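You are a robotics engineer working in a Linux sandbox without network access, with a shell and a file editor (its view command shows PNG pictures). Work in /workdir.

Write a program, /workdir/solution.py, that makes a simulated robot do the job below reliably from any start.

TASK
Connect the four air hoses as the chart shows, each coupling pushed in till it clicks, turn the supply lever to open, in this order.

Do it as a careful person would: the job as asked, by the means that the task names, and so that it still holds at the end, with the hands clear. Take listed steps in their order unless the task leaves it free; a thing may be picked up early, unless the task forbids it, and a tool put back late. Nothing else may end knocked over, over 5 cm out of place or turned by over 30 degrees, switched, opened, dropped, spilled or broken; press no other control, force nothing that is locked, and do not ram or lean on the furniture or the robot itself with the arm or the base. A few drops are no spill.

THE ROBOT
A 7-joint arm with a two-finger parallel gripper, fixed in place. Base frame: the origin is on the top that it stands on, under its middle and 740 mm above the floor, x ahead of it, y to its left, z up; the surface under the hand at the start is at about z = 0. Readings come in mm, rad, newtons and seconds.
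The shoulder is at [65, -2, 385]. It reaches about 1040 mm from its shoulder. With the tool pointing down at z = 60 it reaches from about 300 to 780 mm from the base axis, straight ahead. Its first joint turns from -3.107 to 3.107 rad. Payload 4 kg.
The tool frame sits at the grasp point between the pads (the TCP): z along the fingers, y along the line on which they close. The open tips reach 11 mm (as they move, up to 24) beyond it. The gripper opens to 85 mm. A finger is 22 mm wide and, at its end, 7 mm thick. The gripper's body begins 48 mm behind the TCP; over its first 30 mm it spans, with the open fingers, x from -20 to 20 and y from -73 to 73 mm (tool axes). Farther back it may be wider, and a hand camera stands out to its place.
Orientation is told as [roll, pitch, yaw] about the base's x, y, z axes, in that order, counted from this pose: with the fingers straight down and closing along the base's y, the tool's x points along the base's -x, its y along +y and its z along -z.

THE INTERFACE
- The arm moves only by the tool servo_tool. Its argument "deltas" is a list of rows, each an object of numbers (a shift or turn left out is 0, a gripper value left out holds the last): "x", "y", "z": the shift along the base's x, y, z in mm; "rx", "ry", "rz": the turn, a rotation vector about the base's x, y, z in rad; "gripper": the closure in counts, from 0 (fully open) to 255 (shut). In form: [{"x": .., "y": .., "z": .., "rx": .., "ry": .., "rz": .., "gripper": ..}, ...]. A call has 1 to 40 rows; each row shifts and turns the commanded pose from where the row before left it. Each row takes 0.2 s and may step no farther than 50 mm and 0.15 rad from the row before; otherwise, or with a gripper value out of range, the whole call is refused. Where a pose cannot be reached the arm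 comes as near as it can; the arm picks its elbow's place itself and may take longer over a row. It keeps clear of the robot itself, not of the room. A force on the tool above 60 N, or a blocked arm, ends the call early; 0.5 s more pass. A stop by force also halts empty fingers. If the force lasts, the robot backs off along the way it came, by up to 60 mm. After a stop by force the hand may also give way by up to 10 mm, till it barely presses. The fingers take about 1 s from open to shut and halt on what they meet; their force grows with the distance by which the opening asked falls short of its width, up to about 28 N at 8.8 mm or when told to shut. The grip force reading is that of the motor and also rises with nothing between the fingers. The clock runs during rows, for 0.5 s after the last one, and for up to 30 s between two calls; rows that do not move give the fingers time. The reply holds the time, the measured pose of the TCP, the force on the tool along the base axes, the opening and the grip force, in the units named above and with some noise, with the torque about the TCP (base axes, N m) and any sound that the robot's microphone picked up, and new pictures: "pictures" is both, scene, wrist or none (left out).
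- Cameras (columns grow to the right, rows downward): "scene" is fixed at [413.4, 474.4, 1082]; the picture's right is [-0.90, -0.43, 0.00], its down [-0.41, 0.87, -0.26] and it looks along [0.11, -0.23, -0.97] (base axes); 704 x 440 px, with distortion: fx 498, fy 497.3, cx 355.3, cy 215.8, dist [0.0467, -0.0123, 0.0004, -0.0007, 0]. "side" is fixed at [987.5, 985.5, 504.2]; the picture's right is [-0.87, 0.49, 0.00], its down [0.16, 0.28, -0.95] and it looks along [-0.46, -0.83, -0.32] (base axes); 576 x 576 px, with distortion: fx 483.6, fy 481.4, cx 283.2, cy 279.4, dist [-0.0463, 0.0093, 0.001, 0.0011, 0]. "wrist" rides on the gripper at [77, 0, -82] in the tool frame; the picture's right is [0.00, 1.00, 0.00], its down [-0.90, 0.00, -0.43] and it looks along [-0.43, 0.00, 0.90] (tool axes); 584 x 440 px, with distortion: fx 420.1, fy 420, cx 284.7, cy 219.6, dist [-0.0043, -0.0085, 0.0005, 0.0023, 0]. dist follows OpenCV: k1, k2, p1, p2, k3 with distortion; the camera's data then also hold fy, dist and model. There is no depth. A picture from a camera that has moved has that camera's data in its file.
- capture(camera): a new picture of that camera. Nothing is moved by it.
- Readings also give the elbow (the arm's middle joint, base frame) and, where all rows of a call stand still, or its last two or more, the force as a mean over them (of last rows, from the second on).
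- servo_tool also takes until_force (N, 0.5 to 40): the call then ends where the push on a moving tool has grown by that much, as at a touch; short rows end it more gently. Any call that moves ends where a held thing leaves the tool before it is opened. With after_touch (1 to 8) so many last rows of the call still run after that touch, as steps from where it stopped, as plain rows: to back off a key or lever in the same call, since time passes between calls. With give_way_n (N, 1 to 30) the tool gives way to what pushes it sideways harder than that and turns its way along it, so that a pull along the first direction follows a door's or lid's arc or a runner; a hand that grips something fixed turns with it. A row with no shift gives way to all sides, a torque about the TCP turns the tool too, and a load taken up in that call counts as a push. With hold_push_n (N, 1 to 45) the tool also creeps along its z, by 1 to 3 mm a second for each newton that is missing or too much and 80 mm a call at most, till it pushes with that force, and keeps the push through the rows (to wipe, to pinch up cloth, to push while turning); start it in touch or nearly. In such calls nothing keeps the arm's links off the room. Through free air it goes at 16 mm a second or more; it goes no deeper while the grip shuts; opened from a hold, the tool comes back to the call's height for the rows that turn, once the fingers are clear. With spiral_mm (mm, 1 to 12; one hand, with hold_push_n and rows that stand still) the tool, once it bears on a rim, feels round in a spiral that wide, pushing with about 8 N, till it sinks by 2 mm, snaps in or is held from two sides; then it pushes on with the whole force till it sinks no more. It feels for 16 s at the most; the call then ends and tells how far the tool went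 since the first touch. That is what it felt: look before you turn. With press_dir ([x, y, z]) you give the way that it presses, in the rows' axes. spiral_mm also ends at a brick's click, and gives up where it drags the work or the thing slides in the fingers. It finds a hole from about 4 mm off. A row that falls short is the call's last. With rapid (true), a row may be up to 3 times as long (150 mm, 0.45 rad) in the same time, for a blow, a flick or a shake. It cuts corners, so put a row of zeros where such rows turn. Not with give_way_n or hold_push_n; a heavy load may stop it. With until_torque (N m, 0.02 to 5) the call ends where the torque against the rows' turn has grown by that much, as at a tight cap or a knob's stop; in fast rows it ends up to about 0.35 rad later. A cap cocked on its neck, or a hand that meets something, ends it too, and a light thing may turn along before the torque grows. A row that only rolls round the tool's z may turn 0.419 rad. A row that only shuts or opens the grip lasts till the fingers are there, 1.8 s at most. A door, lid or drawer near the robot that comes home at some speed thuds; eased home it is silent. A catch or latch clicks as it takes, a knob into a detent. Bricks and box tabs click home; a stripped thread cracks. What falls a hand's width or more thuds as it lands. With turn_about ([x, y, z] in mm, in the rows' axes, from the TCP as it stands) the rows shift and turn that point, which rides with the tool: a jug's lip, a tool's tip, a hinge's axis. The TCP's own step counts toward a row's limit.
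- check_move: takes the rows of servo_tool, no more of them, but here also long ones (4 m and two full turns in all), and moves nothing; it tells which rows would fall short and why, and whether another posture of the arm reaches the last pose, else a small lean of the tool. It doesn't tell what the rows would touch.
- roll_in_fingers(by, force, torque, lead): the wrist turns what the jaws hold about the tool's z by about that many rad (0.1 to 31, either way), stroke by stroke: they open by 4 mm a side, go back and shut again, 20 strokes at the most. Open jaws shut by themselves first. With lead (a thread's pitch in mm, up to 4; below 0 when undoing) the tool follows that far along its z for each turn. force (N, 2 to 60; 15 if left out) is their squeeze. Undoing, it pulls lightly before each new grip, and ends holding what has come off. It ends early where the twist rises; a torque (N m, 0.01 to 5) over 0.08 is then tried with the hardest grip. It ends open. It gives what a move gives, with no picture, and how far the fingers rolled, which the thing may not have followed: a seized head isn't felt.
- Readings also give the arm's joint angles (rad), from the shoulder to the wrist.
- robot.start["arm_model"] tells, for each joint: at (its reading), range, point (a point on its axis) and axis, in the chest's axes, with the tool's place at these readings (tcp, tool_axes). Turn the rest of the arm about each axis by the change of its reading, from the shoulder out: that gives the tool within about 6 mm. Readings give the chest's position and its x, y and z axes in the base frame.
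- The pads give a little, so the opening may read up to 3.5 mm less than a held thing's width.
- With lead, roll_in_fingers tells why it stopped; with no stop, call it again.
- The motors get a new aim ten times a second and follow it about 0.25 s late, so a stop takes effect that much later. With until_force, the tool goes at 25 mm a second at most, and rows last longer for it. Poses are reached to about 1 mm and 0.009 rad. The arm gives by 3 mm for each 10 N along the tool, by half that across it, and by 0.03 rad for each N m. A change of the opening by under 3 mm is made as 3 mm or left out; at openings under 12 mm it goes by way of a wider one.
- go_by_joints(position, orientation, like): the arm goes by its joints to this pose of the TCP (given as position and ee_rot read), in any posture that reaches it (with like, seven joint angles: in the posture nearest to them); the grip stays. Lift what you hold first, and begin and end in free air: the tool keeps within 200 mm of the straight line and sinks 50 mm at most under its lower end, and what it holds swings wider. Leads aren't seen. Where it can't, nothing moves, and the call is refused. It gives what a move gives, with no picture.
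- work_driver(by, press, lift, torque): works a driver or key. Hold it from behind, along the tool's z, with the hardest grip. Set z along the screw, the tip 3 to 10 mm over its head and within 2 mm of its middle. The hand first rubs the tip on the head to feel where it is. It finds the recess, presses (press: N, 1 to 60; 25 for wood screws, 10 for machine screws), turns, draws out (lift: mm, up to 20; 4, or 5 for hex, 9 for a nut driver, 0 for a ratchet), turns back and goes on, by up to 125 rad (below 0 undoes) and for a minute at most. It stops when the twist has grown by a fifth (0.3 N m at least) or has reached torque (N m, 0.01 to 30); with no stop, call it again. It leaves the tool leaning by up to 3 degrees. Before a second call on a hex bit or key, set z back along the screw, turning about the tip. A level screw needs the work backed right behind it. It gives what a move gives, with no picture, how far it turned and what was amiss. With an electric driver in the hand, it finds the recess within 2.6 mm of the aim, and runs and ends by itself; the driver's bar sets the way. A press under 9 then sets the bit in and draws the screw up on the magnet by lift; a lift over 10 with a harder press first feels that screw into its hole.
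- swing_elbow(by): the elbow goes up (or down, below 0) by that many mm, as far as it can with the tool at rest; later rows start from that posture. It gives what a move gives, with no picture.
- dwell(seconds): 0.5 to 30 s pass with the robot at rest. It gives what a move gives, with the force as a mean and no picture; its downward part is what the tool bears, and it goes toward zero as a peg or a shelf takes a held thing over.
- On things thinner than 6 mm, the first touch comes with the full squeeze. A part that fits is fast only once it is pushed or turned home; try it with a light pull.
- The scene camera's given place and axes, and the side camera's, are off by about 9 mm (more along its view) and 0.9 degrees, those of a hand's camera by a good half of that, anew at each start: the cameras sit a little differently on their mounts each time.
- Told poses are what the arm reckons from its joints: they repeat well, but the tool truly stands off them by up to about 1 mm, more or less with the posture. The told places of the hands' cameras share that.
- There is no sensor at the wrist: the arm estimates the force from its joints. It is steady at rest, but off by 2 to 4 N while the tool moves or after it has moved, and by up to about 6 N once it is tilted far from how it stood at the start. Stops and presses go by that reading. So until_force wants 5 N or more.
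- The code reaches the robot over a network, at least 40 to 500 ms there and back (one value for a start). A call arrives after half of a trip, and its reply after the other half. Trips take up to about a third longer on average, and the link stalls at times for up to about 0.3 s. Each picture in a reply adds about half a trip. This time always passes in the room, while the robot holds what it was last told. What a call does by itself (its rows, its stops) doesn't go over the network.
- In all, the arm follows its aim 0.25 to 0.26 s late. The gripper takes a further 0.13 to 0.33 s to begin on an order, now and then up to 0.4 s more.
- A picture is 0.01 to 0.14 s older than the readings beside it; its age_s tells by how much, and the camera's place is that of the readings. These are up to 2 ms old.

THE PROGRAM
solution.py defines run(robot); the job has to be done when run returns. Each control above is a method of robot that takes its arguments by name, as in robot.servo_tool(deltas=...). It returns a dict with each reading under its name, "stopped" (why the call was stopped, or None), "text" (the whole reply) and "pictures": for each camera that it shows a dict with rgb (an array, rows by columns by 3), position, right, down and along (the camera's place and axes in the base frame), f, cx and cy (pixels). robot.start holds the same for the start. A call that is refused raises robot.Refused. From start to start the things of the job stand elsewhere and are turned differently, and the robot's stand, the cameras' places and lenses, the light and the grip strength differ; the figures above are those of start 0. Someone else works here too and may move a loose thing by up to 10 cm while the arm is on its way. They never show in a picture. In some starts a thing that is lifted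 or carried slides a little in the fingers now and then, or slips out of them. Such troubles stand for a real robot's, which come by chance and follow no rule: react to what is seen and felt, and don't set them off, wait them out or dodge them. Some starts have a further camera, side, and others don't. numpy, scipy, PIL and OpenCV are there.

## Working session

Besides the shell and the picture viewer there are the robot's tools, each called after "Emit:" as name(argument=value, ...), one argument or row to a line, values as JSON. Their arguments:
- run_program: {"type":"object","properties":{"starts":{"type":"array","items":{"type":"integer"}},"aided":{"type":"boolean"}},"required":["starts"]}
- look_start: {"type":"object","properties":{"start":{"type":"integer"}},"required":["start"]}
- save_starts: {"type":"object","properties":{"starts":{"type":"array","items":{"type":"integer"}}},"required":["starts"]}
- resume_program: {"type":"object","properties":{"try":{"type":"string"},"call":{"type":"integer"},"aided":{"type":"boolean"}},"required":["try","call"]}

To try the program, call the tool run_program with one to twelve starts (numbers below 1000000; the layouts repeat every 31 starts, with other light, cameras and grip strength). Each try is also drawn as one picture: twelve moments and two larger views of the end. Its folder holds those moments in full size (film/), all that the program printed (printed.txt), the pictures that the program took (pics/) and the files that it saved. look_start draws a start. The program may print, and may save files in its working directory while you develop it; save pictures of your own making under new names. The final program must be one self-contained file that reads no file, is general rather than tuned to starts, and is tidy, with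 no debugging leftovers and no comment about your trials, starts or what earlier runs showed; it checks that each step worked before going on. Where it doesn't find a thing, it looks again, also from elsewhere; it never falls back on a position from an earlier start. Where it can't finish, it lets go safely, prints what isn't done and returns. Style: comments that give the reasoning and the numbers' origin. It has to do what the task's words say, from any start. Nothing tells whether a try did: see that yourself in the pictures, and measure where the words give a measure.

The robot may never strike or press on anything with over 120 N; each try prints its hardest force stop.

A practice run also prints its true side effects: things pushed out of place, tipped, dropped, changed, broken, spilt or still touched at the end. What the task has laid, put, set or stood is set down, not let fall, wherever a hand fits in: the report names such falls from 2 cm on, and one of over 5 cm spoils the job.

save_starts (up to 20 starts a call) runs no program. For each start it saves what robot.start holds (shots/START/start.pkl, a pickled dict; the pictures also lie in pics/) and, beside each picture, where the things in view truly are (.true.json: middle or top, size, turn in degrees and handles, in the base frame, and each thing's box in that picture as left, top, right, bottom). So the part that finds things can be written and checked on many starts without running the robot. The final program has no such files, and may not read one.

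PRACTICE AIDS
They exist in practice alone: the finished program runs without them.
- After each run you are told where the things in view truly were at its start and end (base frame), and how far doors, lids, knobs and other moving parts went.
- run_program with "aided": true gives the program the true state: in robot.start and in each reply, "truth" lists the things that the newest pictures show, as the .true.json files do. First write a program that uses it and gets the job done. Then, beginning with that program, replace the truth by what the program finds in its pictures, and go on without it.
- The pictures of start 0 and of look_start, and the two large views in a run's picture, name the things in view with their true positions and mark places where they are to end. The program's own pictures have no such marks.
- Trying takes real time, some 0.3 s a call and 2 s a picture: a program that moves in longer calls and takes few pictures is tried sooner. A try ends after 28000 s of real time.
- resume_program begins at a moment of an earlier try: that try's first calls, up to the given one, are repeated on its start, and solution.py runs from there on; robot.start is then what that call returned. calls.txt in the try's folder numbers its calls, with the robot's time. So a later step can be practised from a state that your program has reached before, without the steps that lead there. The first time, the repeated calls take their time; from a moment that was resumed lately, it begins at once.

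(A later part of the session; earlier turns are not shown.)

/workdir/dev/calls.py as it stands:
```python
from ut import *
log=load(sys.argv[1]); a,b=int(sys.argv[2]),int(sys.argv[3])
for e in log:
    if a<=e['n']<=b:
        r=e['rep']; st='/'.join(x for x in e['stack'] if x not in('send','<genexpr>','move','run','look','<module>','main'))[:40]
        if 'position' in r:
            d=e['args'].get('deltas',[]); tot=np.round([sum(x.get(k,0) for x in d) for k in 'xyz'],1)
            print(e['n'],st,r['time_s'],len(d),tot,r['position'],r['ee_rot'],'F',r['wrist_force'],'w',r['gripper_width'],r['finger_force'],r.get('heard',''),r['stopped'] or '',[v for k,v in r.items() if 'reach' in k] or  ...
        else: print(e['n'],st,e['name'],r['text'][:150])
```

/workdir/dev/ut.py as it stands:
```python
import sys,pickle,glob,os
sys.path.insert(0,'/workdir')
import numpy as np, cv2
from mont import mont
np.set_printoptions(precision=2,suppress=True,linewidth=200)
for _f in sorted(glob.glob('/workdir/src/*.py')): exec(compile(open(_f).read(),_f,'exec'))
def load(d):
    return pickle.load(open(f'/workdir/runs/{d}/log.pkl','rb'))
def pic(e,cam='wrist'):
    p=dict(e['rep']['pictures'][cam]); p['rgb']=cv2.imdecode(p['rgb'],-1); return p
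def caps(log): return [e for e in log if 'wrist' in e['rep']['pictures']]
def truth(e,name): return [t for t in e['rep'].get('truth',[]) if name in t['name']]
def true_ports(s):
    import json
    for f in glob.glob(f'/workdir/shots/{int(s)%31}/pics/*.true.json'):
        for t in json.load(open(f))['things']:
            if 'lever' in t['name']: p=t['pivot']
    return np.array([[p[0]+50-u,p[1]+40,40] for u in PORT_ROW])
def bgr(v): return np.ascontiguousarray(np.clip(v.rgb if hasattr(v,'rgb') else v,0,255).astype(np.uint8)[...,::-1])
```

```bash
cd /workdir/dev && python calls.py 020_start27 611 745 j | cut -c1-260
```

```text
611 look_at/look_down/survey/next_move/conne capture taken
612 look_at/look_down/confirm/take 914.2 8 [  27.3  -11.5 -128. ] [327.5, 497.3, 271.1] [0.004, 0.281, -0.517] F [1.7, -0.7, -1.4] w 85.1 0.0    [0.841, 0.742, -0.155, 1.257, -0.188, 1.18, 1.74]
613 look_at/look_down/confirm/take 916.5 8 [  23.9  -10.  -112. ] [351.3, 487.5, 159.4] [0.002, 0.278, 0.405] F [-0.3, 0.1, 1.2] w 85.1 0.0    [0.826, 1.052, -0.309, 1.018, 0.112, 1.326, 2.494]
614 look_at/look_down/confirm/take/carry_out capture taken
615 take/carry_out/connect_hoses 918.7 3 [-48.5 -21.   -5. ] [302.6, 466.9, 154.9] [-0.002, -0.005, 0.674] F [0.3, -1.2, -1.1] w 20.7 0.0    [0.934, 0.81, -0.265, 1.541, 0.269, 0.822, 2.512]
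616 settle/take/carry_out/connect_hoses 920.1 4 [   0.    0. -114.] [302.5, 466.2, 40.4] [-0.002, -0.005, 0.674] F [-0.6, -0.9, 0.5] w 20.7 0.0    [0.967, 1.014, -0.208, 1.562, 0.325, 0.597, 2.466]
617 settle/take/carry_out/connect_hoses 920.9 1 [1.3 0.3 0.6] [304.0, 467.1, 40.9] [0.0, 0.005, 0.674] F [0.6, -1.3, -0.7] w 20.7 0.0    [0.958, 1.018, -0.218, 1.548, 0.321, 0.614, 2.475]
618 take/carry_out/connect_hoses 922.4 2 [  0.    0.  -16.5] [304.0, 467.1, 24.1] [0.0, 0.003, 0.674] F [1.4, -0.7, 0.8] w 20.7 0.0    [0.962, 1.051, -0.211, 1.543, 0.332, 0.586, 2.468]
619 grip/take/carry_out/connect_hoses 923.8 1 [0 0 0] [303.9, 467.1, 24.3] [0.0, 0.003, 0.674] F [1.0, -0.9, 0.7] w 11.5 37.0    [0.962, 1.051, -0.211, 1.543, 0.332, 0.586, 2.468]
620 carry_out/connect_hoses 926.5 10 [85.5 -3.9 49.5] [389.0, 462.9, 74.3] [0.002, 0.002, -0.018] F [0.1, 0.2, 0.1] w 11.5 37.1    [0.895, 1.002, -0.098, 1.391, 0.117, 0.756, 2.091]
621 carry_out/connect_hoses 929.2 10 [105.3  -5.6   0. ] [495.1, 456.6, 73.8] [0.003, 0.009, -0.975] F [-0.2, -0.6, -0.5] w 11.5 36.9    [0.859, 1.11, 0.124, 1.105, -0.148, 0.93, 1.452]
622 carry_out/connect_hoses 931.8 10 [105.3  -5.6   0. ] [599.6, 450.0, 73.4] [0.0, 0.0, -1.937] F [0.0, -0.3, -1.1] w 11.5 36.4    [0.778, 1.321, 0.337, 0.613, -0.347, 1.243, 0.627]
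623 carry_out/connect_hoses 934.4 10 [ 54.5 -74.4   0. ] [654.0, 375.5, 74.2] [0.002, 0.002, -2.951] F [1.1, 1.1, -0.9] w 11.5 36.8    [0.688, 1.33, 0.487, 0.62, -0.494, 1.26, -0.208]
624 carry_out/connect_hoses 937.0 10 [ 37.6 -82.5   0. ] [692.2, 294.3, 74.6] [0.002, 0.002, 2.333] F [1.2, 0.4, 0.7] w 11.5 36.4    [0.595, 1.328, 0.6, 0.661, -0.609, 1.265, -1.031]
625 carry_out/connect_hoses 939.0 7 [ 29.2 -64.2   0. ] [721.4, 229.7, 74.9] [0.005, 0.005, 1.571] F [-0.2, -1.5, -1.7] w 11.5 36.9    [0.513, 1.358, 0.724, 0.628, -0.73, 1.314, -1.67]
626 settle/insert/carry_out/connect_hoses 940.0 2 [ -0.  -12.5 -15.5] [721.2, 217.2, 58.6] [0.005, 0.005, 1.572] F [0.2, -1.3, -0.1] w 11.5 36.7    [0.504, 1.368, 0.714, 0.663, -0.733, 1.274, -1.637]
627 settle/insert/carry_out/connect_hoses 940.9 1 [ 0.   0.7 -0.1] [721.2, 217.5, 58.6] [-0.007, 0.0, 1.573] F [0.6, -1.5, -1.2] w 11.5 37.1    [0.511, 1.356, 0.712, 0.696, -0.737, 1.248, -1.625]
628 insert/carry_out/connect_hoses 942.5 5 [ -0. -16.   0.] [720.5, 209.3, 59.4] [-0.005, -0.012, 1.576] F [0.8, 6.8, -0.7] w 11.5 36.6    [0.501, 1.344, 0.7, 0.728, -0.74, 1.232, -1.59]
629 push/insert/carry_out/connect_hoses 943.7 3 [-0. -4.  0.] [721.4, 209.3, 60.8] [-0.004, -0.009, 1.574] F [2.6, 10.9, -1.7] w 11.5 36.8    [0.499, 1.346, 0.703, 0.717, -0.737, 1.241, -1.599]
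630 push/insert/carry_out/connect_hoses 945.0 3 [-0. -4.  0.] [721.6, 209.2, 62.4] [0.0, -0.007, 1.579] F [3.7, 14.4, -0.2] w 11.2 36.5    [0.496, 1.347, 0.703, 0.705, -0.733, 1.253, -1.599]
631 push/insert/carry_out/connect_hoses 946.2 3 [-0. -4.  0.] [721.3, 208.0, 62.6] [-0.002, 0.0, 1.573] F [3.3, 18.0, 0.2] w 11.2 36.8    [0.499, 1.346, 0.707, 0.707, -0.73, 1.251, -1.609]
632 push/insert/carry_out/connect_hoses 947.2 2 [ 0.  16.1  0. ] [720.6, 202.2, 58.8] [-0.002, 0.002, 1.567] F [-0.3, -4.0, 0.3] w 11.2 36.6    [0.497, 1.346, 0.703, 0.724, -0.728, 1.237, -1.6]
633 grip/insert/carry_out/connect_hoses 948.4 1 [0 0 0] [721.2, 205.5, 58.8] [-0.002, 0.002, 1.567] F [0.9, -1.2, -0.5] w 20.7 0.1    [0.497, 1.349, 0.703, 0.714, -0.728, 1.243, -1.609]
634 settle/insert/carry_out/connect_hoses 949.4 2 [-0.  -3.1  0. ] [720.6, 202.9, 58.5] [-0.002, 0.0, 1.567] F [1.7, 0.2, -1.2] w 20.7 0.1    [0.497, 1.346, 0.702, 0.724, -0.728, 1.237, -1.602]
635 settle/insert/carry_out/connect_hoses 950.3 1 [ 0.6  0.  -0. ] [721.5, 202.1, 58.3] [-0.002, 0.002, 1.567] F [0.1, 0.7, -1.8] w 20.7 0.0    [0.494, 1.349, 0.702, 0.717, -0.728, 1.241, -1.604]
636 grip/insert/carry_out/connect_hoses 952.5 1 [0 0 0] [721.3, 202.1, 58.1] [0.002, 0.002, 1.571] F [-2.6, 0.2, -0.8] w 11.2 36.9    [0.492, 1.351, 0.702, 0.71, -0.726, 1.246, -1.602]
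637 push/insert/carry_out/connect_hoses 953.7 3 [-0. -4.  0.] [721.0, 201.8, 58.7] [-0.002, -0.014, 1.571] F [-0.1, 4.0, -0.8] w 11.2 36.5    [0.489, 1.34, 0.691, 0.733, -0.733, 1.23, -1.585]
638 push/insert/carry_out/connect_hoses 954.9 3 [-0. -4.  0.] [721.0, 200.8, 58.6] [0.0, -0.005, 1.572] F [-1.8, 5.7, -0.8] w 11.2 36.9    [0.49, 1.344, 0.696, 0.728, -0.728, 1.236, -1.59]
639 push/insert/carry_out/connect_hoses 956.1 3 [-0. -4.  0.] [720.7, 200.8, 58.7] [0.0, -0.002, 1.578] F [-1.8, 10.1, -0.6] w 11.2 36.8    [0.492, 1.344, 0.696, 0.728, -0.724, 1.236, -1.587]
640 push/insert/carry_out/connect_hoses 957.3 3 [-0. -4.  0.] [720.6, 200.5, 59.1] [-0.002, -0.005, 1.569] F [-0.3, 13.2, -1.4] w 11.2 36.9    [0.492, 1.34, 0.695, 0.737, -0.728, 1.23, -1.59]
641 push/insert/carry_out/connect_hoses 958.6 3 [-0. -4.  0.] [720.4, 200.0, 59.5] [-0.002, -0.007, 1.574] F [0.1, 17.8, -1.5] w 11.2 36.9    [0.49, 1.339, 0.693, 0.738, -0.728, 1.229, -1.583]
642 push/insert/carry_out/connect_hoses 959.8 3 [-0. -4.  0.] [720.2, 199.9, 59.7] [0.004, -0.007, 1.581] F [-1.6, 20.8, -2.4] w 11.2 36.1    [0.487, 1.342, 0.691, 0.726, -0.724, 1.241, -1.581]
643 push/insert/carry_out/connect_hoses 961.0 3 [-0. -4.  0.] [720.2, 199.7, 60.0] [-0.004, -0.005, 1.569] F [0.4, 24.6, -1.8] w 11.2 36.8    [0.494, 1.335, 0.693, 0.745, -0.726, 1.223, -1.587]
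644 push/insert/carry_out/connect_hoses 962.2 3 [-0. -4.  0.] [720.2, 199.8, 60.3] [0.002, -0.007, 1.574] F [0.5, 27.7, -5.9] w 11.2 36.9    [0.489, 1.339, 0.691, 0.735, -0.724, 1.234, -1.585]
645 push/insert/carry_out/connect_hoses 963.5 3 [-0. -4.  0.] [720.2, 199.6, 60.6] [0.002, -0.011, 1.571] F [1.1, 29.1, -6.3] w 11.2 37.2    [0.489, 1.337, 0.695, 0.735, -0.731, 1.236, -1.585]
646 push/insert/carry_out/connect_hoses 965.2 3 [-0. -4.  0.] [720.4, 199.6, 60.4] [-0.005, -0.016, 1.567] F [-0.9, 1.2, -1.9] w 11.2 37.3  stopped in row 3: the arm was blocked; the commanded pose is now the measured one  [0.487, 1.33, 0.679, 0.754, -0.723, 1
647 push/insert/carry_out/connect_hoses 966.0 1 [-0. -2.  0.] [720.3, 199.9, 59.9] [0.003, 0.0, 1.573] F [1.5, 2.8, -3.8] w 11.2 36.8    [0.487, 1.342, 0.686, 0.723, -0.712, 1.241, -1.599]
648 grip/insert/carry_out/connect_hoses 967.6 1 [0 0 0] [720.3, 199.8, 59.9] [0.003, 0.002, 1.573] F [0.1, -1.0, -1.5] w 20.7 0.0    [0.487, 1.342, 0.686, 0.721, -0.71, 1.241, -1.599]
649 settle/insert/carry_out/connect_hoses 968.7 2 [ 0.8  5.3 -1.9] [720.4, 202.8, 58.7] [0.003, 0.002, 1.573] F [1.2, -0.4, 1.2] w 20.7 0.1    [0.489, 1.347, 0.686, 0.71, -0.71, 1.244, -1.607]
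650 settle/insert/carry_out/connect_hoses 969.5 1 [ 0.8  0.1 -0.2] [721.6, 202.6, 59.1] [-0.003, 0.004, 1.573] F [-0.5, -0.8, -1.0] w 20.7 0.1    [0.494, 1.344, 0.688, 0.723, -0.709, 1.232, -1.606]
651 grip/insert/carry_out/connect_hoses 970.7 1 [0 0 0] [721.3, 202.7, 58.9] [-0.003, 0.005, 1.571] F [-0.8, -0.2, -1.5] w 11.2 36.5    [0.494, 1.344, 0.688, 0.721, -0.709, 1.234, -1.606]
652 push/insert/carry_out/connect_hoses 971.9 3 [-0. -4.  0.] [721.2, 202.4, 59.4] [0.002, -0.01, 1.573] F [-1.7, 3.3, -1.1] w 11.2 36.5    [0.485, 1.34, 0.679, 0.723, -0.716, 1.234, -1.593]
653 push/insert/carry_out/connect_hoses 973.1 3 [-0. -4.  0.] [720.8, 202.5, 59.1] [-0.007, -0.007, 1.571] F [-1.3, 8.2, -1.7] w 11.2 36.7    [0.492, 1.335, 0.681, 0.744, -0.716, 1.216, -1.592]
654 push/insert/carry_out/connect_hoses 974.4 3 [-0. -4.  0.] [720.4, 202.4, 59.4] [0.005, -0.003, 1.578] F [0.3, 12.5, -1.0] w 11.2 36.6    [0.485, 1.344, 0.681, 0.714, -0.709, 1.244, -1.597]
655 push/insert/carry_out/connect_hoses 975.6 3 [-0. -4.  0.] [720.3, 202.2, 59.6] [0.001, -0.009, 1.572] F [0.9, 15.3, -0.8] w 11.2 36.2    [0.485, 1.339, 0.677, 0.726, -0.712, 1.234, -1.593]
656 push/insert/carry_out/connect_hoses 976.8 3 [-0. -4.  0.] [720.2, 201.8, 60.2] [-0.007, -0.005, 1.571] F [2.0, 18.8, -0.7] w 11.2 36.8    [0.494, 1.332, 0.679, 0.747, -0.712, 1.218, -1.592]
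657 push/insert/carry_out/connect_hoses 978.0 3 [-0. -4.  0.] [720.1, 200.4, 60.5] [0.002, 0.003, 1.578] F [-1.1, 22.9, -1.0] w 11.2 36.6    [0.489, 1.34, 0.682, 0.723, -0.703, 1.239, -1.597]
658 push/insert/carry_out/connect_hoses 979.3 3 [-0. -4.  0.] [720.0, 199.9, 60.8] [0.0, -0.01, 1.573] F [1.7, 26.6, -0.9] w 11.2 37.1    [0.485, 1.332, 0.674, 0.74, -0.712, 1.227, -1.587]
659 push/insert/carry_out/connect_hoses 980.5 3 [-0. -4.  0.] [719.9, 199.8, 61.0] [-0.003, -0.009, 1.571] F [1.0, 30.0, -0.3] w 11.2 36.8    [0.489, 1.33, 0.675, 0.745, -0.71, 1.222, -1.588]
660 push/insert/carry_out/connect_hoses 981.7 3 [-0. -4.  0.] [720.0, 199.6, 61.1] [-0.002, -0.009, 1.569] F [1.9, 30.9, -3.6] w 11.2 37.0    [0.487, 1.332, 0.679, 0.744, -0.716, 1.225, -1.588]
661 push/insert/carry_out/connect_hoses 983.4 3 [-0. -4.  0.] [720.1, 199.6, 60.9] [0.003, -0.016, 1.569] F [0.4, 0.7, -1.7] w 11.2 37.0  stopped in row 3: the arm was blocked; the commanded pose is now the measured one  [0.478, 1.332, 0.663, 0.737, -0.705, 1.
662 push/insert/carry_out/connect_hoses 984.3 1 [-0. -2.  0.] [719.9, 199.8, 60.5] [0.0, -0.005, 1.574] F [1.5, 3.0, -3.5] w 11.2 37.1    [0.485, 1.333, 0.668, 0.737, -0.7, 1.225, -1.592]
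663 grip/insert/carry_out/connect_hoses 986.2 1 [0 0 0] [719.9, 199.8, 60.5] [0.0, -0.005, 1.574] F [-0.2, 0.4, -0.7] w 20.7 0.0    [0.485, 1.333, 0.667, 0.737, -0.7, 1.227, -1.593]
664 insert/carry_out/connect_hoses 987.0 1 [ 0.  3. 30.] [719.3, 200.1, 90.2] [0.004, 0.003, 1.574] F [-0.6, -1.5, -0.7] w 20.7 0.0    [0.489, 1.293, 0.675, 0.726, -0.677, 1.278, -1.607]
665 rise/carry_out/connect_hoses 988.2 2 [ 0.   0.  64.1] [719.8, 200.0, 154.9] [0.002, 0.003, 1.574] F [0.0, 0.4, 0.6] w 20.7 0.1    [0.482, 1.213, 0.684, 0.688, -0.644, 1.381, -1.628]
666 tuck_elbow/look_at/look_down/check_plugs 989.7 0 [0 0 0] [720.0, 200.5, 155.7] [0.0, 0.002, 1.574] F [-0.3, -0.1, -1.1] w 20.7 0.0   ['row 1'] [0.407, 1.176, 0.393, 0.686, -0.372, 1.325, -1.721]
667 look_at/look_down/check_plugs/carry_out 991.9 8 [ -6.7 -13.7  11. ] [713.1, 186.9, 166.7] [0.0, 0.04, 2.667] F [0.6, -1.7, 0.7] w 85.1 0.1    [0.36, 1.093, 0.208, 0.817, -0.168, 1.216, -0.686]
668 look_at/look_down/check_plugs/carry_out 994.2 8 [ -6.7 -13.7  11. ] [707.1, 173.7, 178.2] [0.003, 0.075, -2.52] F [0.3, 0.1, -0.3] w 85.1 0.1    [0.229, 1.016, -0.054, 0.948, 0.026, 1.107, 0.354]
669 look_at/look_down/check_plugs/carry_out 996.4 8 [ -5.8 -12.    9.7] [702.2, 161.6, 188.0] [0.0, 0.105, -1.566] F [-0.5, -0.4, -1.7] w 85.1 0.0    [0.086, 1.049, -0.305, 0.887, 0.175, 1.208, 1.278]
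670 look_at/look_down/check_plugs/carry_out/ capture taken
671 check_plugs/carry_out/connect_hoses 998.4 6 [ 20.3  41.  -18.3] [722.3, 202.3, 169.1] [0.0, -0.002, -1.566] F [0.6, 0.0, -0.3] w 21.3 0.1    [0.232, 1.178, -0.237, 0.632, 0.227, 1.346, 1.199]
672 settle/check_plugs/carry_out/connect_hos 1000.2 6 [   0.    0. -110.] [721.9, 202.2, 59.0] [0.0, 0.005, -1.566] F [0.9, -0.4, -0.2] w 21.3 0.1    [0.229, 1.312, -0.227, 0.689, 0.236, 1.155, 1.192]
673 settle/check_plugs/carry_out/connect_hos 1001.1 1 [-0.7 -0.  -0.5] [720.9, 202.3, 58.2] [-0.005, -0.004, -1.575] F [0.9, -0.3, 0.6] w 21.3 0.1    [0.234, 1.318, -0.222, 0.679, 0.236, 1.166, 1.18]
674 grip/check_plugs/carry_out/connect_hoses 1002.5 1 [0 0 0] [721.0, 202.2, 59.4] [-0.005, -0.004, -1.575] F [0.7, -0.5, 0.4] w 11.2 36.8    [0.234, 1.316, -0.222, 0.679, 0.236, 1.168, 1.18]
675 push/check_plugs/carry_out/connect_hoses 1003.7 3 [-0. -4.  0.] [720.5, 202.2, 59.7] [0.007, 0.005, -1.566] F [-0.3, 2.8, 0.0] w 11.2 37.0    [0.227, 1.3, -0.225, 0.717, 0.237, 1.134, 1.187]
676 push/check_plugs/carry_out/connect_hoses 1005.0 3 [-0. -4.  0.] [720.5, 202.1, 59.8] [0.005, 0.009, -1.569] F [1.3, 7.9, -0.8] w 11.2 36.6    [0.225, 1.302, -0.227, 0.716, 0.234, 1.136, 1.187]
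677 push/check_plugs/carry_out/connect_hoses 1006.2 3 [-0. -4.  0.] [720.4, 202.0, 60.0] [-0.002, 0.01, -1.569] F [1.6, 11.6, -0.9] w 11.2 36.6    [0.223, 1.306, -0.229, 0.705, 0.232, 1.147, 1.192]
678 push/check_plugs/carry_out/connect_hoses 1007.4 3 [-0. -4.  0.] [720.1, 201.7, 60.2] [-0.002, 0.001, -1.566] F [1.5, 15.5, -0.4] w 11.2 36.6    [0.229, 1.306, -0.225, 0.702, 0.236, 1.152, 1.19]
679 push/check_plugs/carry_out/connect_hoses 1008.6 3 [-0. -4.  0.] [719.7, 200.4, 60.7] [0.0, 0.001, -1.567] F [2.7, 18.9, -1.0] w 11.2 36.9    [0.227, 1.3, -0.223, 0.712, 0.236, 1.145, 1.187]
680 push/check_plugs/carry_out/connect_hoses 1009.8 3 [-0. -4.  0.] [719.7, 200.1, 60.9] [0.0, 0.007, -1.565] F [2.5, 22.4, -0.8] w 11.2 36.9    [0.223, 1.3, -0.227, 0.716, 0.234, 1.141, 1.194]
681 push/check_plugs/carry_out/connect_hoses 1011.0 3 [-0. -4.  0.] [719.5, 200.0, 61.4] [0.002, 0.013, -1.569] F [4.6, 26.8, -1.3] w 11.2 36.3    [0.218, 1.295, -0.23, 0.723, 0.232, 1.134, 1.192]
682 push/check_plugs/carry_out/connect_hoses 1012.3 3 [-0. -4.  0.] [719.4, 200.0, 61.4] [0.005, 0.004, -1.568] F [5.3, 30.5, -4.8] w 11.2 37.2    [0.223, 1.295, -0.225, 0.726, 0.236, 1.134, 1.189]
683 push/check_plugs/carry_out/connect_hoses 1013.5 3 [-0. -4.  0.] [719.3, 199.7, 61.6] [-0.001, 0.007, -1.566] F [6.0, 34.6, -4.6] w 11.2 36.9    [0.222, 1.299, -0.227, 0.716, 0.234, 1.145, 1.194]
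684 push/check_plugs/carry_out/connect_hoses 1014.7 3 [ 0.  31.5  0. ] [720.7, 200.0, 59.7] [-0.003, 0.004, -1.574] F [-1.1, 1.7, 0.2] w 11.2 36.6    [0.225, 1.309, -0.225, 0.696, 0.232, 1.155, 1.187]
685 grip/check_plugs/carry_out/connect_hoses 1015.9 1 [0 0 0] [720.5, 197.6, 58.6] [0.003, 0.0, -1.574] F [1.4, 0.7, -0.4] w 20.7 0.1    [0.223, 1.302, -0.222, 0.717, 0.237, 1.136, 1.183]
686 check_plugs/carry_out/connect_hoses 1017.1 3 [  0.    4.5 110. ] [721.0, 202.2, 169.1] [0.0, 0.0, -1.574] F [0.2, -0.6, 0.1] w 20.7 0.0    [0.232, 1.173, -0.234, 0.646, 0.222, 1.339, 1.192]
687 look_at/look_down/check_plugs/carry_out 1019.0 4 [-12.5 -39.9  18.3] [708.5, 162.4, 187.9] [-0.002, 0.101, -1.274] F [0.1, -0.1, -1.3] w 85.1 0.1    [0.086, 1.101, -0.349, 0.777, 0.216, 1.302, 1.559]
688 look_at/look_down/check_plugs/carry_out/ capture taken
689 check_plugs/carry_out/connect_hoses 1021.3 7 [ 12.5  39.4 -18.3] [721.0, 202.3, 169.4] [0.002, -0.005, -1.572] F [1.4, -0.3, -1.0] w 20.7 0.1    [0.236, 1.173, -0.23, 0.644, 0.223, 1.34, 1.192]
690 settle/check_plugs/carry_out/connect_hos 1023.1 6 [   0.    0. -110.] [721.1, 201.7, 58.6] [0.002, -0.005, -1.572] F [0.1, -1.2, -0.4] w 20.7 0.1    [0.234, 1.311, -0.216, 0.695, 0.234, 1.152, 1.182]
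691 settle/check_plugs/carry_out/connect_hos 1023.9 1 [ 0.1 -0.  -0.1] [721.7, 202.4, 58.8] [0.0, 0.003, -1.571] F [0.2, -0.9, -0.5] w 20.7 0.1    [0.23, 1.312, -0.222, 0.689, 0.23, 1.155, 1.189]
692 grip/check_plugs/carry_out/connect_hoses 1025.3 1 [0 0 0] [721.5, 202.2, 58.5] [-0.002, 0.003, -1.572] F [-1.0, -0.8, -1.0] w 11.2 36.5    [0.23, 1.312, -0.222, 0.689, 0.23, 1.157, 1.189]
693 push/check_plugs/carry_out/connect_hoses 1026.6 3 [-0. -4.  0.] [720.7, 202.0, 58.9] [0.0, 0.01, -1.567] F [0.4, 3.5, -0.3] w 11.2 36.7    [0.225, 1.307, -0.225, 0.703, 0.229, 1.145, 1.194]
694 push/check_plugs/carry_out/connect_hoses 1027.8 3 [-0. -4.  0.] [720.4, 201.9, 59.2] [0.002, 0.005, -1.571] F [1.2, 7.6, -0.6] w 11.2 37.0    [0.229, 1.306, -0.222, 0.705, 0.23, 1.145, 1.189]
695 push/check_plugs/carry_out/connect_hoses 1029.0 3 [-0. -4.  0.] [720.0, 202.0, 59.7] [0.002, 0.0, -1.567] F [2.1, 12.0, -0.6] w 11.2 37.2    [0.23, 1.304, -0.22, 0.707, 0.232, 1.147, 1.189]
696 push/check_plugs/carry_out/connect_hoses 1030.2 3 [-0. -4.  0.] [719.7, 201.8, 60.0] [0.001, 0.005, -1.564] F [2.0, 15.0, -0.2] w 11.2 36.8    [0.227, 1.302, -0.222, 0.712, 0.23, 1.141, 1.194]
697 push/check_plugs/carry_out/connect_hoses 1031.4 3 [-0. -4.  0.] [719.8, 200.1, 60.6] [0.0, 0.006, -1.566] F [1.2, 17.9, -0.3] w 11.2 36.7    [0.225, 1.3, -0.222, 0.714, 0.23, 1.141, 1.194]
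698 push/check_plugs/carry_out/connect_hoses 1032.6 3 [-0. -4.  0.] [719.8, 199.8, 60.8] [0.0, 0.007, -1.571] F [2.9, 22.3, -3.3] w 11.2 36.5    [0.223, 1.3, -0.223, 0.714, 0.229, 1.143, 1.19]
699 push/check_plugs/carry_out/connect_hoses 1033.8 3 [-0. -4.  0.] [719.7, 199.6, 61.1] [-0.002, 0.014, -1.569] F [2.9, 25.6, -3.4] w 11.2 36.6    [0.22, 1.299, -0.227, 0.717, 0.225, 1.14, 1.197]
700 push/check_plugs/carry_out/connect_hoses 1035.1 3 [-0. -4.  0.] [719.5, 199.8, 61.2] [0.002, 0.005, -1.567] F [5.5, 31.0, -4.3] w 11.2 36.5    [0.223, 1.297, -0.222, 0.721, 0.23, 1.138, 1.192]
701 push/check_plugs/carry_out/connect_hoses 1036.3 3 [-0. -4.  0.] [719.3, 199.6, 61.4] [0.004, 0.005, -1.565] F [5.7, 34.2, -4.5] w 11.2 36.8    [0.223, 1.293, -0.222, 0.726, 0.23, 1.134, 1.192]
702 push/check_plugs/carry_out/connect_hoses 1037.5 3 [ 0.  31.9  0. ] [720.1, 199.9, 59.7] [-0.002, 0.005, -1.571] F [-1.5, 1.3, 0.2] w 11.2 37.6    [0.225, 1.306, -0.222, 0.705, 0.23, 1.148, 1.192]
703 grip/check_plugs/carry_out/connect_hoses 1038.7 1 [0 0 0] [721.1, 197.2, 58.6] [-0.002, 0.005, -1.571] F [0.6, -1.0, -0.9] w 20.7 0.0    [0.222, 1.307, -0.222, 0.703, 0.23, 1.147, 1.196]
704 check_plugs/carry_out/connect_hoses 1039.9 3 [  0.    4.1 110. ] [720.9, 202.4, 169.4] [-0.002, 0.005, -1.569] F [0.8, -1.3, -0.6] w 20.7 0.1    [0.229, 1.173, -0.234, 0.644, 0.216, 1.339, 1.201]
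705 look_at/look_down/check_plugs/carry_out 1041.7 6 [ -5.5 -35.9  18.3] [715.9, 165.4, 187.4] [0.003, 0.106, -0.967] F [0.4, -0.2, 0.6] w 85.1 0.0    [0.096, 1.161, -0.387, 0.649, 0.255, 1.4, 1.864]
706 look_at/look_down/check_plugs/carry_out/ capture taken
707 look_at/survey/next_move/connect_hoses 1044.4 8 [-76.6 168.8 226.1] [639.2, 334.3, 414.0] [0.0, 0.195, -1.569] F [1.2, -1.3, -2.3] w 85.1 0.0    [0.382, 0.948, -0.339, 0.37, 0.112, 1.742, 1.026]
708 look_at/survey/next_move/connect_hoses capture taken
709 look_at/survey/next_move/connect_hoses 1047.0 8 [-298.2   10.4    0. ] [341.0, 344.9, 413.7] [0.002, 0.195, -1.569] F [1.0, 0.1, -1.4] w 85.1 0.0    [0.431, 0.264, -0.468, 1.578, -0.007, 1.175, 0.7]
710 straighten/look_at/survey/next_move/conn 1048.7 0 [0 0 0] [341.0, 345.3, 412.8] [-0.002, 0.19, -1.569] F [1.7, -1.1, -1.3] w 85.1 0.1    [0.667, 0.241, -0.159, 1.581, -0.099, 1.187, 0.784]
711 straighten/look_at/survey/next_move/conn 1049.5 1 [0. 0. 0.] [341.1, 345.2, 412.6] [-0.002, 0.189, -1.569] F [1.8, -1.0, -1.1] w 85.1 0.0    [0.667, 0.241, -0.161, 1.581, -0.099, 1.187, 0.784]
712 look_at/survey/next_move/connect_hoses capture taken
713 look_at/look_down/survey/next_move 1051.5 5 [-40.1 163.8 -12.6] [301.0, 508.6, 400.2] [0.004, 0.278, -1.571] F [-1.2, -1.5, -1.2] w 85.1 0.0    [0.939, 0.452, -0.183, 1.34, -0.047, 1.108, 0.492]
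714 look_at/look_down/survey/next_move/conne capture taken
715 look_at/look_down/confirm/take 1054.9 8 [ 160.6 -111.6 -137.1] [462.3, 396.0, 263.0] [0.002, 0.283, -2.678] F [0.4, -0.1, 0.6] w 85.1 0.1    [0.967, 0.567, 0.208, 1.618, -0.024, 0.7, -0.326]
716 look_at/look_down/confirm/take 1057.0 7 [ 120.4  -83.7 -102.9] [582.9, 312.3, 160.6] [0.004, 0.279, 2.779] F [-0.3, -0.6, -0.8] w 85.1 0.1    [0.922, 0.897, 0.487, 1.417, -0.206, 0.742, -0.853]
717 look_at/look_down/confirm/take/carry_out capture taken
718 take/carry_out/connect_hoses 1059.0 2 [ 47.7 -19.1  -5. ] [630.8, 293.0, 155.6] [0.002, 0.004, 2.78] F [0.7, -0.7, -0.4] w 20.7 0.1    [0.572, 1.026, 0.237, 1.012, -0.222, 1.126, -0.714]
719 settle/take/carry_out/connect_hoses 1060.4 4 [   0.    0. -114.] [630.5, 293.3, 41.5] [0.001, 0.002, 2.779] F [0.9, -0.5, -0.7] w 20.7 0.0    [0.564, 1.194, 0.213, 1.033, -0.243, 0.937, -0.702]
720 settle/take/carry_out/connect_hoses 1061.2 1 [-0.7  1.2 -0.5] [629.8, 294.9, 41.8] [0.002, 0.004, 2.781] F [1.3, -0.5, -0.5] w 20.7 0.1    [0.567, 1.194, 0.213, 1.033, -0.243, 0.937, -0.703]
721 take/carry_out/connect_hoses 1062.7 2 [  0.    0.  -16.5] [629.5, 294.6, 24.9] [0.002, 0.004, 2.779] F [2.0, -0.7, 0.8] w 20.7 0.1    [0.565, 1.222, 0.209, 1.03, -0.246, 0.913, -0.703]
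722 grip/take/carry_out/connect_hoses 1064.1 1 [0 0 0] [629.5, 294.5, 25.0] [0.002, 0.004, 2.779] F [2.0, -0.8, 0.7] w 4.5 37.2    [0.565, 1.222, 0.209, 1.03, -0.244, 0.913, -0.703]
723 carry_out/connect_hoses 1067.0 11 [-56.   39.3  49.5] [576.2, 331.1, 74.4] [0.009, 0.0, -2.796] F [2.5, -2.2, -1.1] w 4.5 37.0    [0.6, 1.079, 0.058, 1.182, -0.054, 0.885, -0.194]
724 carry_out/connect_hoses 1070.6 11 [-77.5  52.7   0. ] [498.0, 384.7, 73.9] [0.005, 0.0, -1.855] F [0.5, -0.4, -1.3] w 4.5 36.2 pop   [0.637, 1.031, -0.162, 1.325, 0.201, 0.798, 0.426]
725 carry_out/connect_hoses 1073.6 8 [-35.2  23.9   0. ] [462.3, 410.7, 74.4] [0.0, 0.003, -1.476] F [0.7, -1.9, -1.1] w 4.5 36.7    [0.658, 1.028, -0.253, 1.358, 0.3, 0.789, 0.66]
726 carry_out/connect_hoses 1074.4 1 [0. 0. 0.] [462.3, 410.4, 74.1] [-0.002, 0.005, -1.476] F [0.5, -1.8, -1.1] w 4.5 36.4    [0.656, 1.03, -0.253, 1.36, 0.3, 0.789, 0.66]
727 lay_down/carry_out/connect_hoses 1076.9 2 [  0.   0. -48.] [462.8, 410.9, 29.1] [0.0, 0.005, -1.478] F [-0.2, -1.3, 4.3] w 4.5 37.2    [0.667, 1.11, -0.236, 1.349, 0.316, 0.716, 0.649]
728 grip/let_go/lay_down/carry_out/connect_h 1078.8 1 [0 0 0] [463.2, 410.7, 29.0] [0.0, 0.004, -1.476] F [0.9, -1.0, -0.9] w 21.3 0.0    [0.667, 1.11, -0.236, 1.347, 0.316, 0.719, 0.651]
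729 rise/let_go/lay_down/carry_out 1080.0 3 [  0.   0. 129.] [462.1, 410.1, 155.3] [0.0, 0.003, -1.478] F [0.6, -0.7, -1.5] w 21.6 0.2    [0.641, 0.901, -0.288, 1.337, 0.276, 0.941, 0.677]
730 look_at/survey/next_move/connect_hoses 1082.2 8 [-120.   -65.5  257.9] [342.4, 344.8, 413.1] [0.002, 0.194, -1.567] F [-1.4, -1.2, -1.0] w 85.1 0.0    [0.435, 0.265, -0.461, 1.578, -0.007, 1.176, 0.703]
731 straighten/look_at/survey/next_move/conn 1083.8 0 [0 0 0] [341.6, 344.7, 412.7] [0.002, 0.194, -1.567] F [1.4, -0.5, -1.7] w 85.1 0.0    [0.681, 0.236, -0.14, 1.588, -0.108, 1.18, 0.796]
732 straighten/look_at/survey/next_move/conn 1084.6 1 [0. 0. 0.] [341.6, 344.7, 412.6] [0.002, 0.194, -1.567] F [1.2, -0.6, -1.5] w 85.1 0.1    [0.679, 0.237, -0.14, 1.588, -0.108, 1.18, 0.794]
733 look_at/survey/next_move/connect_hoses capture taken
734 look_at/survey/next_move/connect_hoses 1087.3 8 [297.6 -10.2   0.3] [638.3, 334.2, 413.5] [0.0, 0.192, -1.574] F [0.9, -0.2, -2.0] w 85.1 0.2    [0.428, 0.929, -0.082, 0.386, -0.106, 1.738, 1.072]
735 look_at/survey/next_move/connect_hoses capture taken
736 look_at/look_down/check_plugs/survey 1089.8 8 [  61.8 -173.4 -226.1] [699.8, 160.4, 187.1] [-0.003, 0.103, -1.573] F [-0.2, 0.7, 0.2] w 85.1 0.1    [0.18, 1.023, -0.042, 0.906, -0.072, 1.197, 1.395]
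737 look_at/look_down/check_plugs/survey/nex capture taken
738 look_at/look_down/check_plugs/survey 1091.5 4 [7.8 1.2 0. ] [707.9, 162.4, 187.0] [0.0, 0.101, -1.276] F [-0.3, -0.5, -0.7] w 85.1 0.1    [0.162, 1.077, -0.101, 0.791, -0.012, 1.286, 1.658]
739 look_at/look_down/check_plugs/survey/nex capture taken
740 look_at/look_down/check_plugs/survey 1093.1 4 [7.1 3.4 0. ] [715.1, 165.6, 186.4] [0.0, 0.103, -0.972] F [0.1, -0.7, -1.2] w 85.1 0.1    [0.159, 1.138, -0.154, 0.66, 0.044, 1.386, 1.934]
741 look_at/look_down/check_plugs/survey/nex capture taken
742 look_at/look_down/survey/next_move 1095.7 8 [-255.2  211.2  131.2] [459.2, 377.0, 318.0] [-0.004, 0.209, -1.342] F [1.0, -1.3, -1.7] w 85.1 0.1    [0.552, 0.585, -0.161, 1.372, -0.113, 1.105, 1.164]
743 look_at/look_down/survey/next_move 1097.6 6 [-159.5  132.    82. ] [299.8, 509.1, 400.3] [-0.003, 0.274, -1.569] F [-1.5, -1.0, -2.2] w 85.1 0.0    [0.962, 0.454, -0.145, 1.333, -0.077, 1.119, 0.515]
744 look_at/look_down/survey/next_move/conne capture taken
745 look_at/look_down/confirm/take 1100.9 8 [ 106.9  -14.  -137.1] [407.7, 494.0, 263.2] [0.0, 0.274, -2.662] F [-0.1, -1.5, 0.0] w 85.1 0.0    [1.192, 0.667, 0.283, 1.436, -0.058, 0.817, -0.475]
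```

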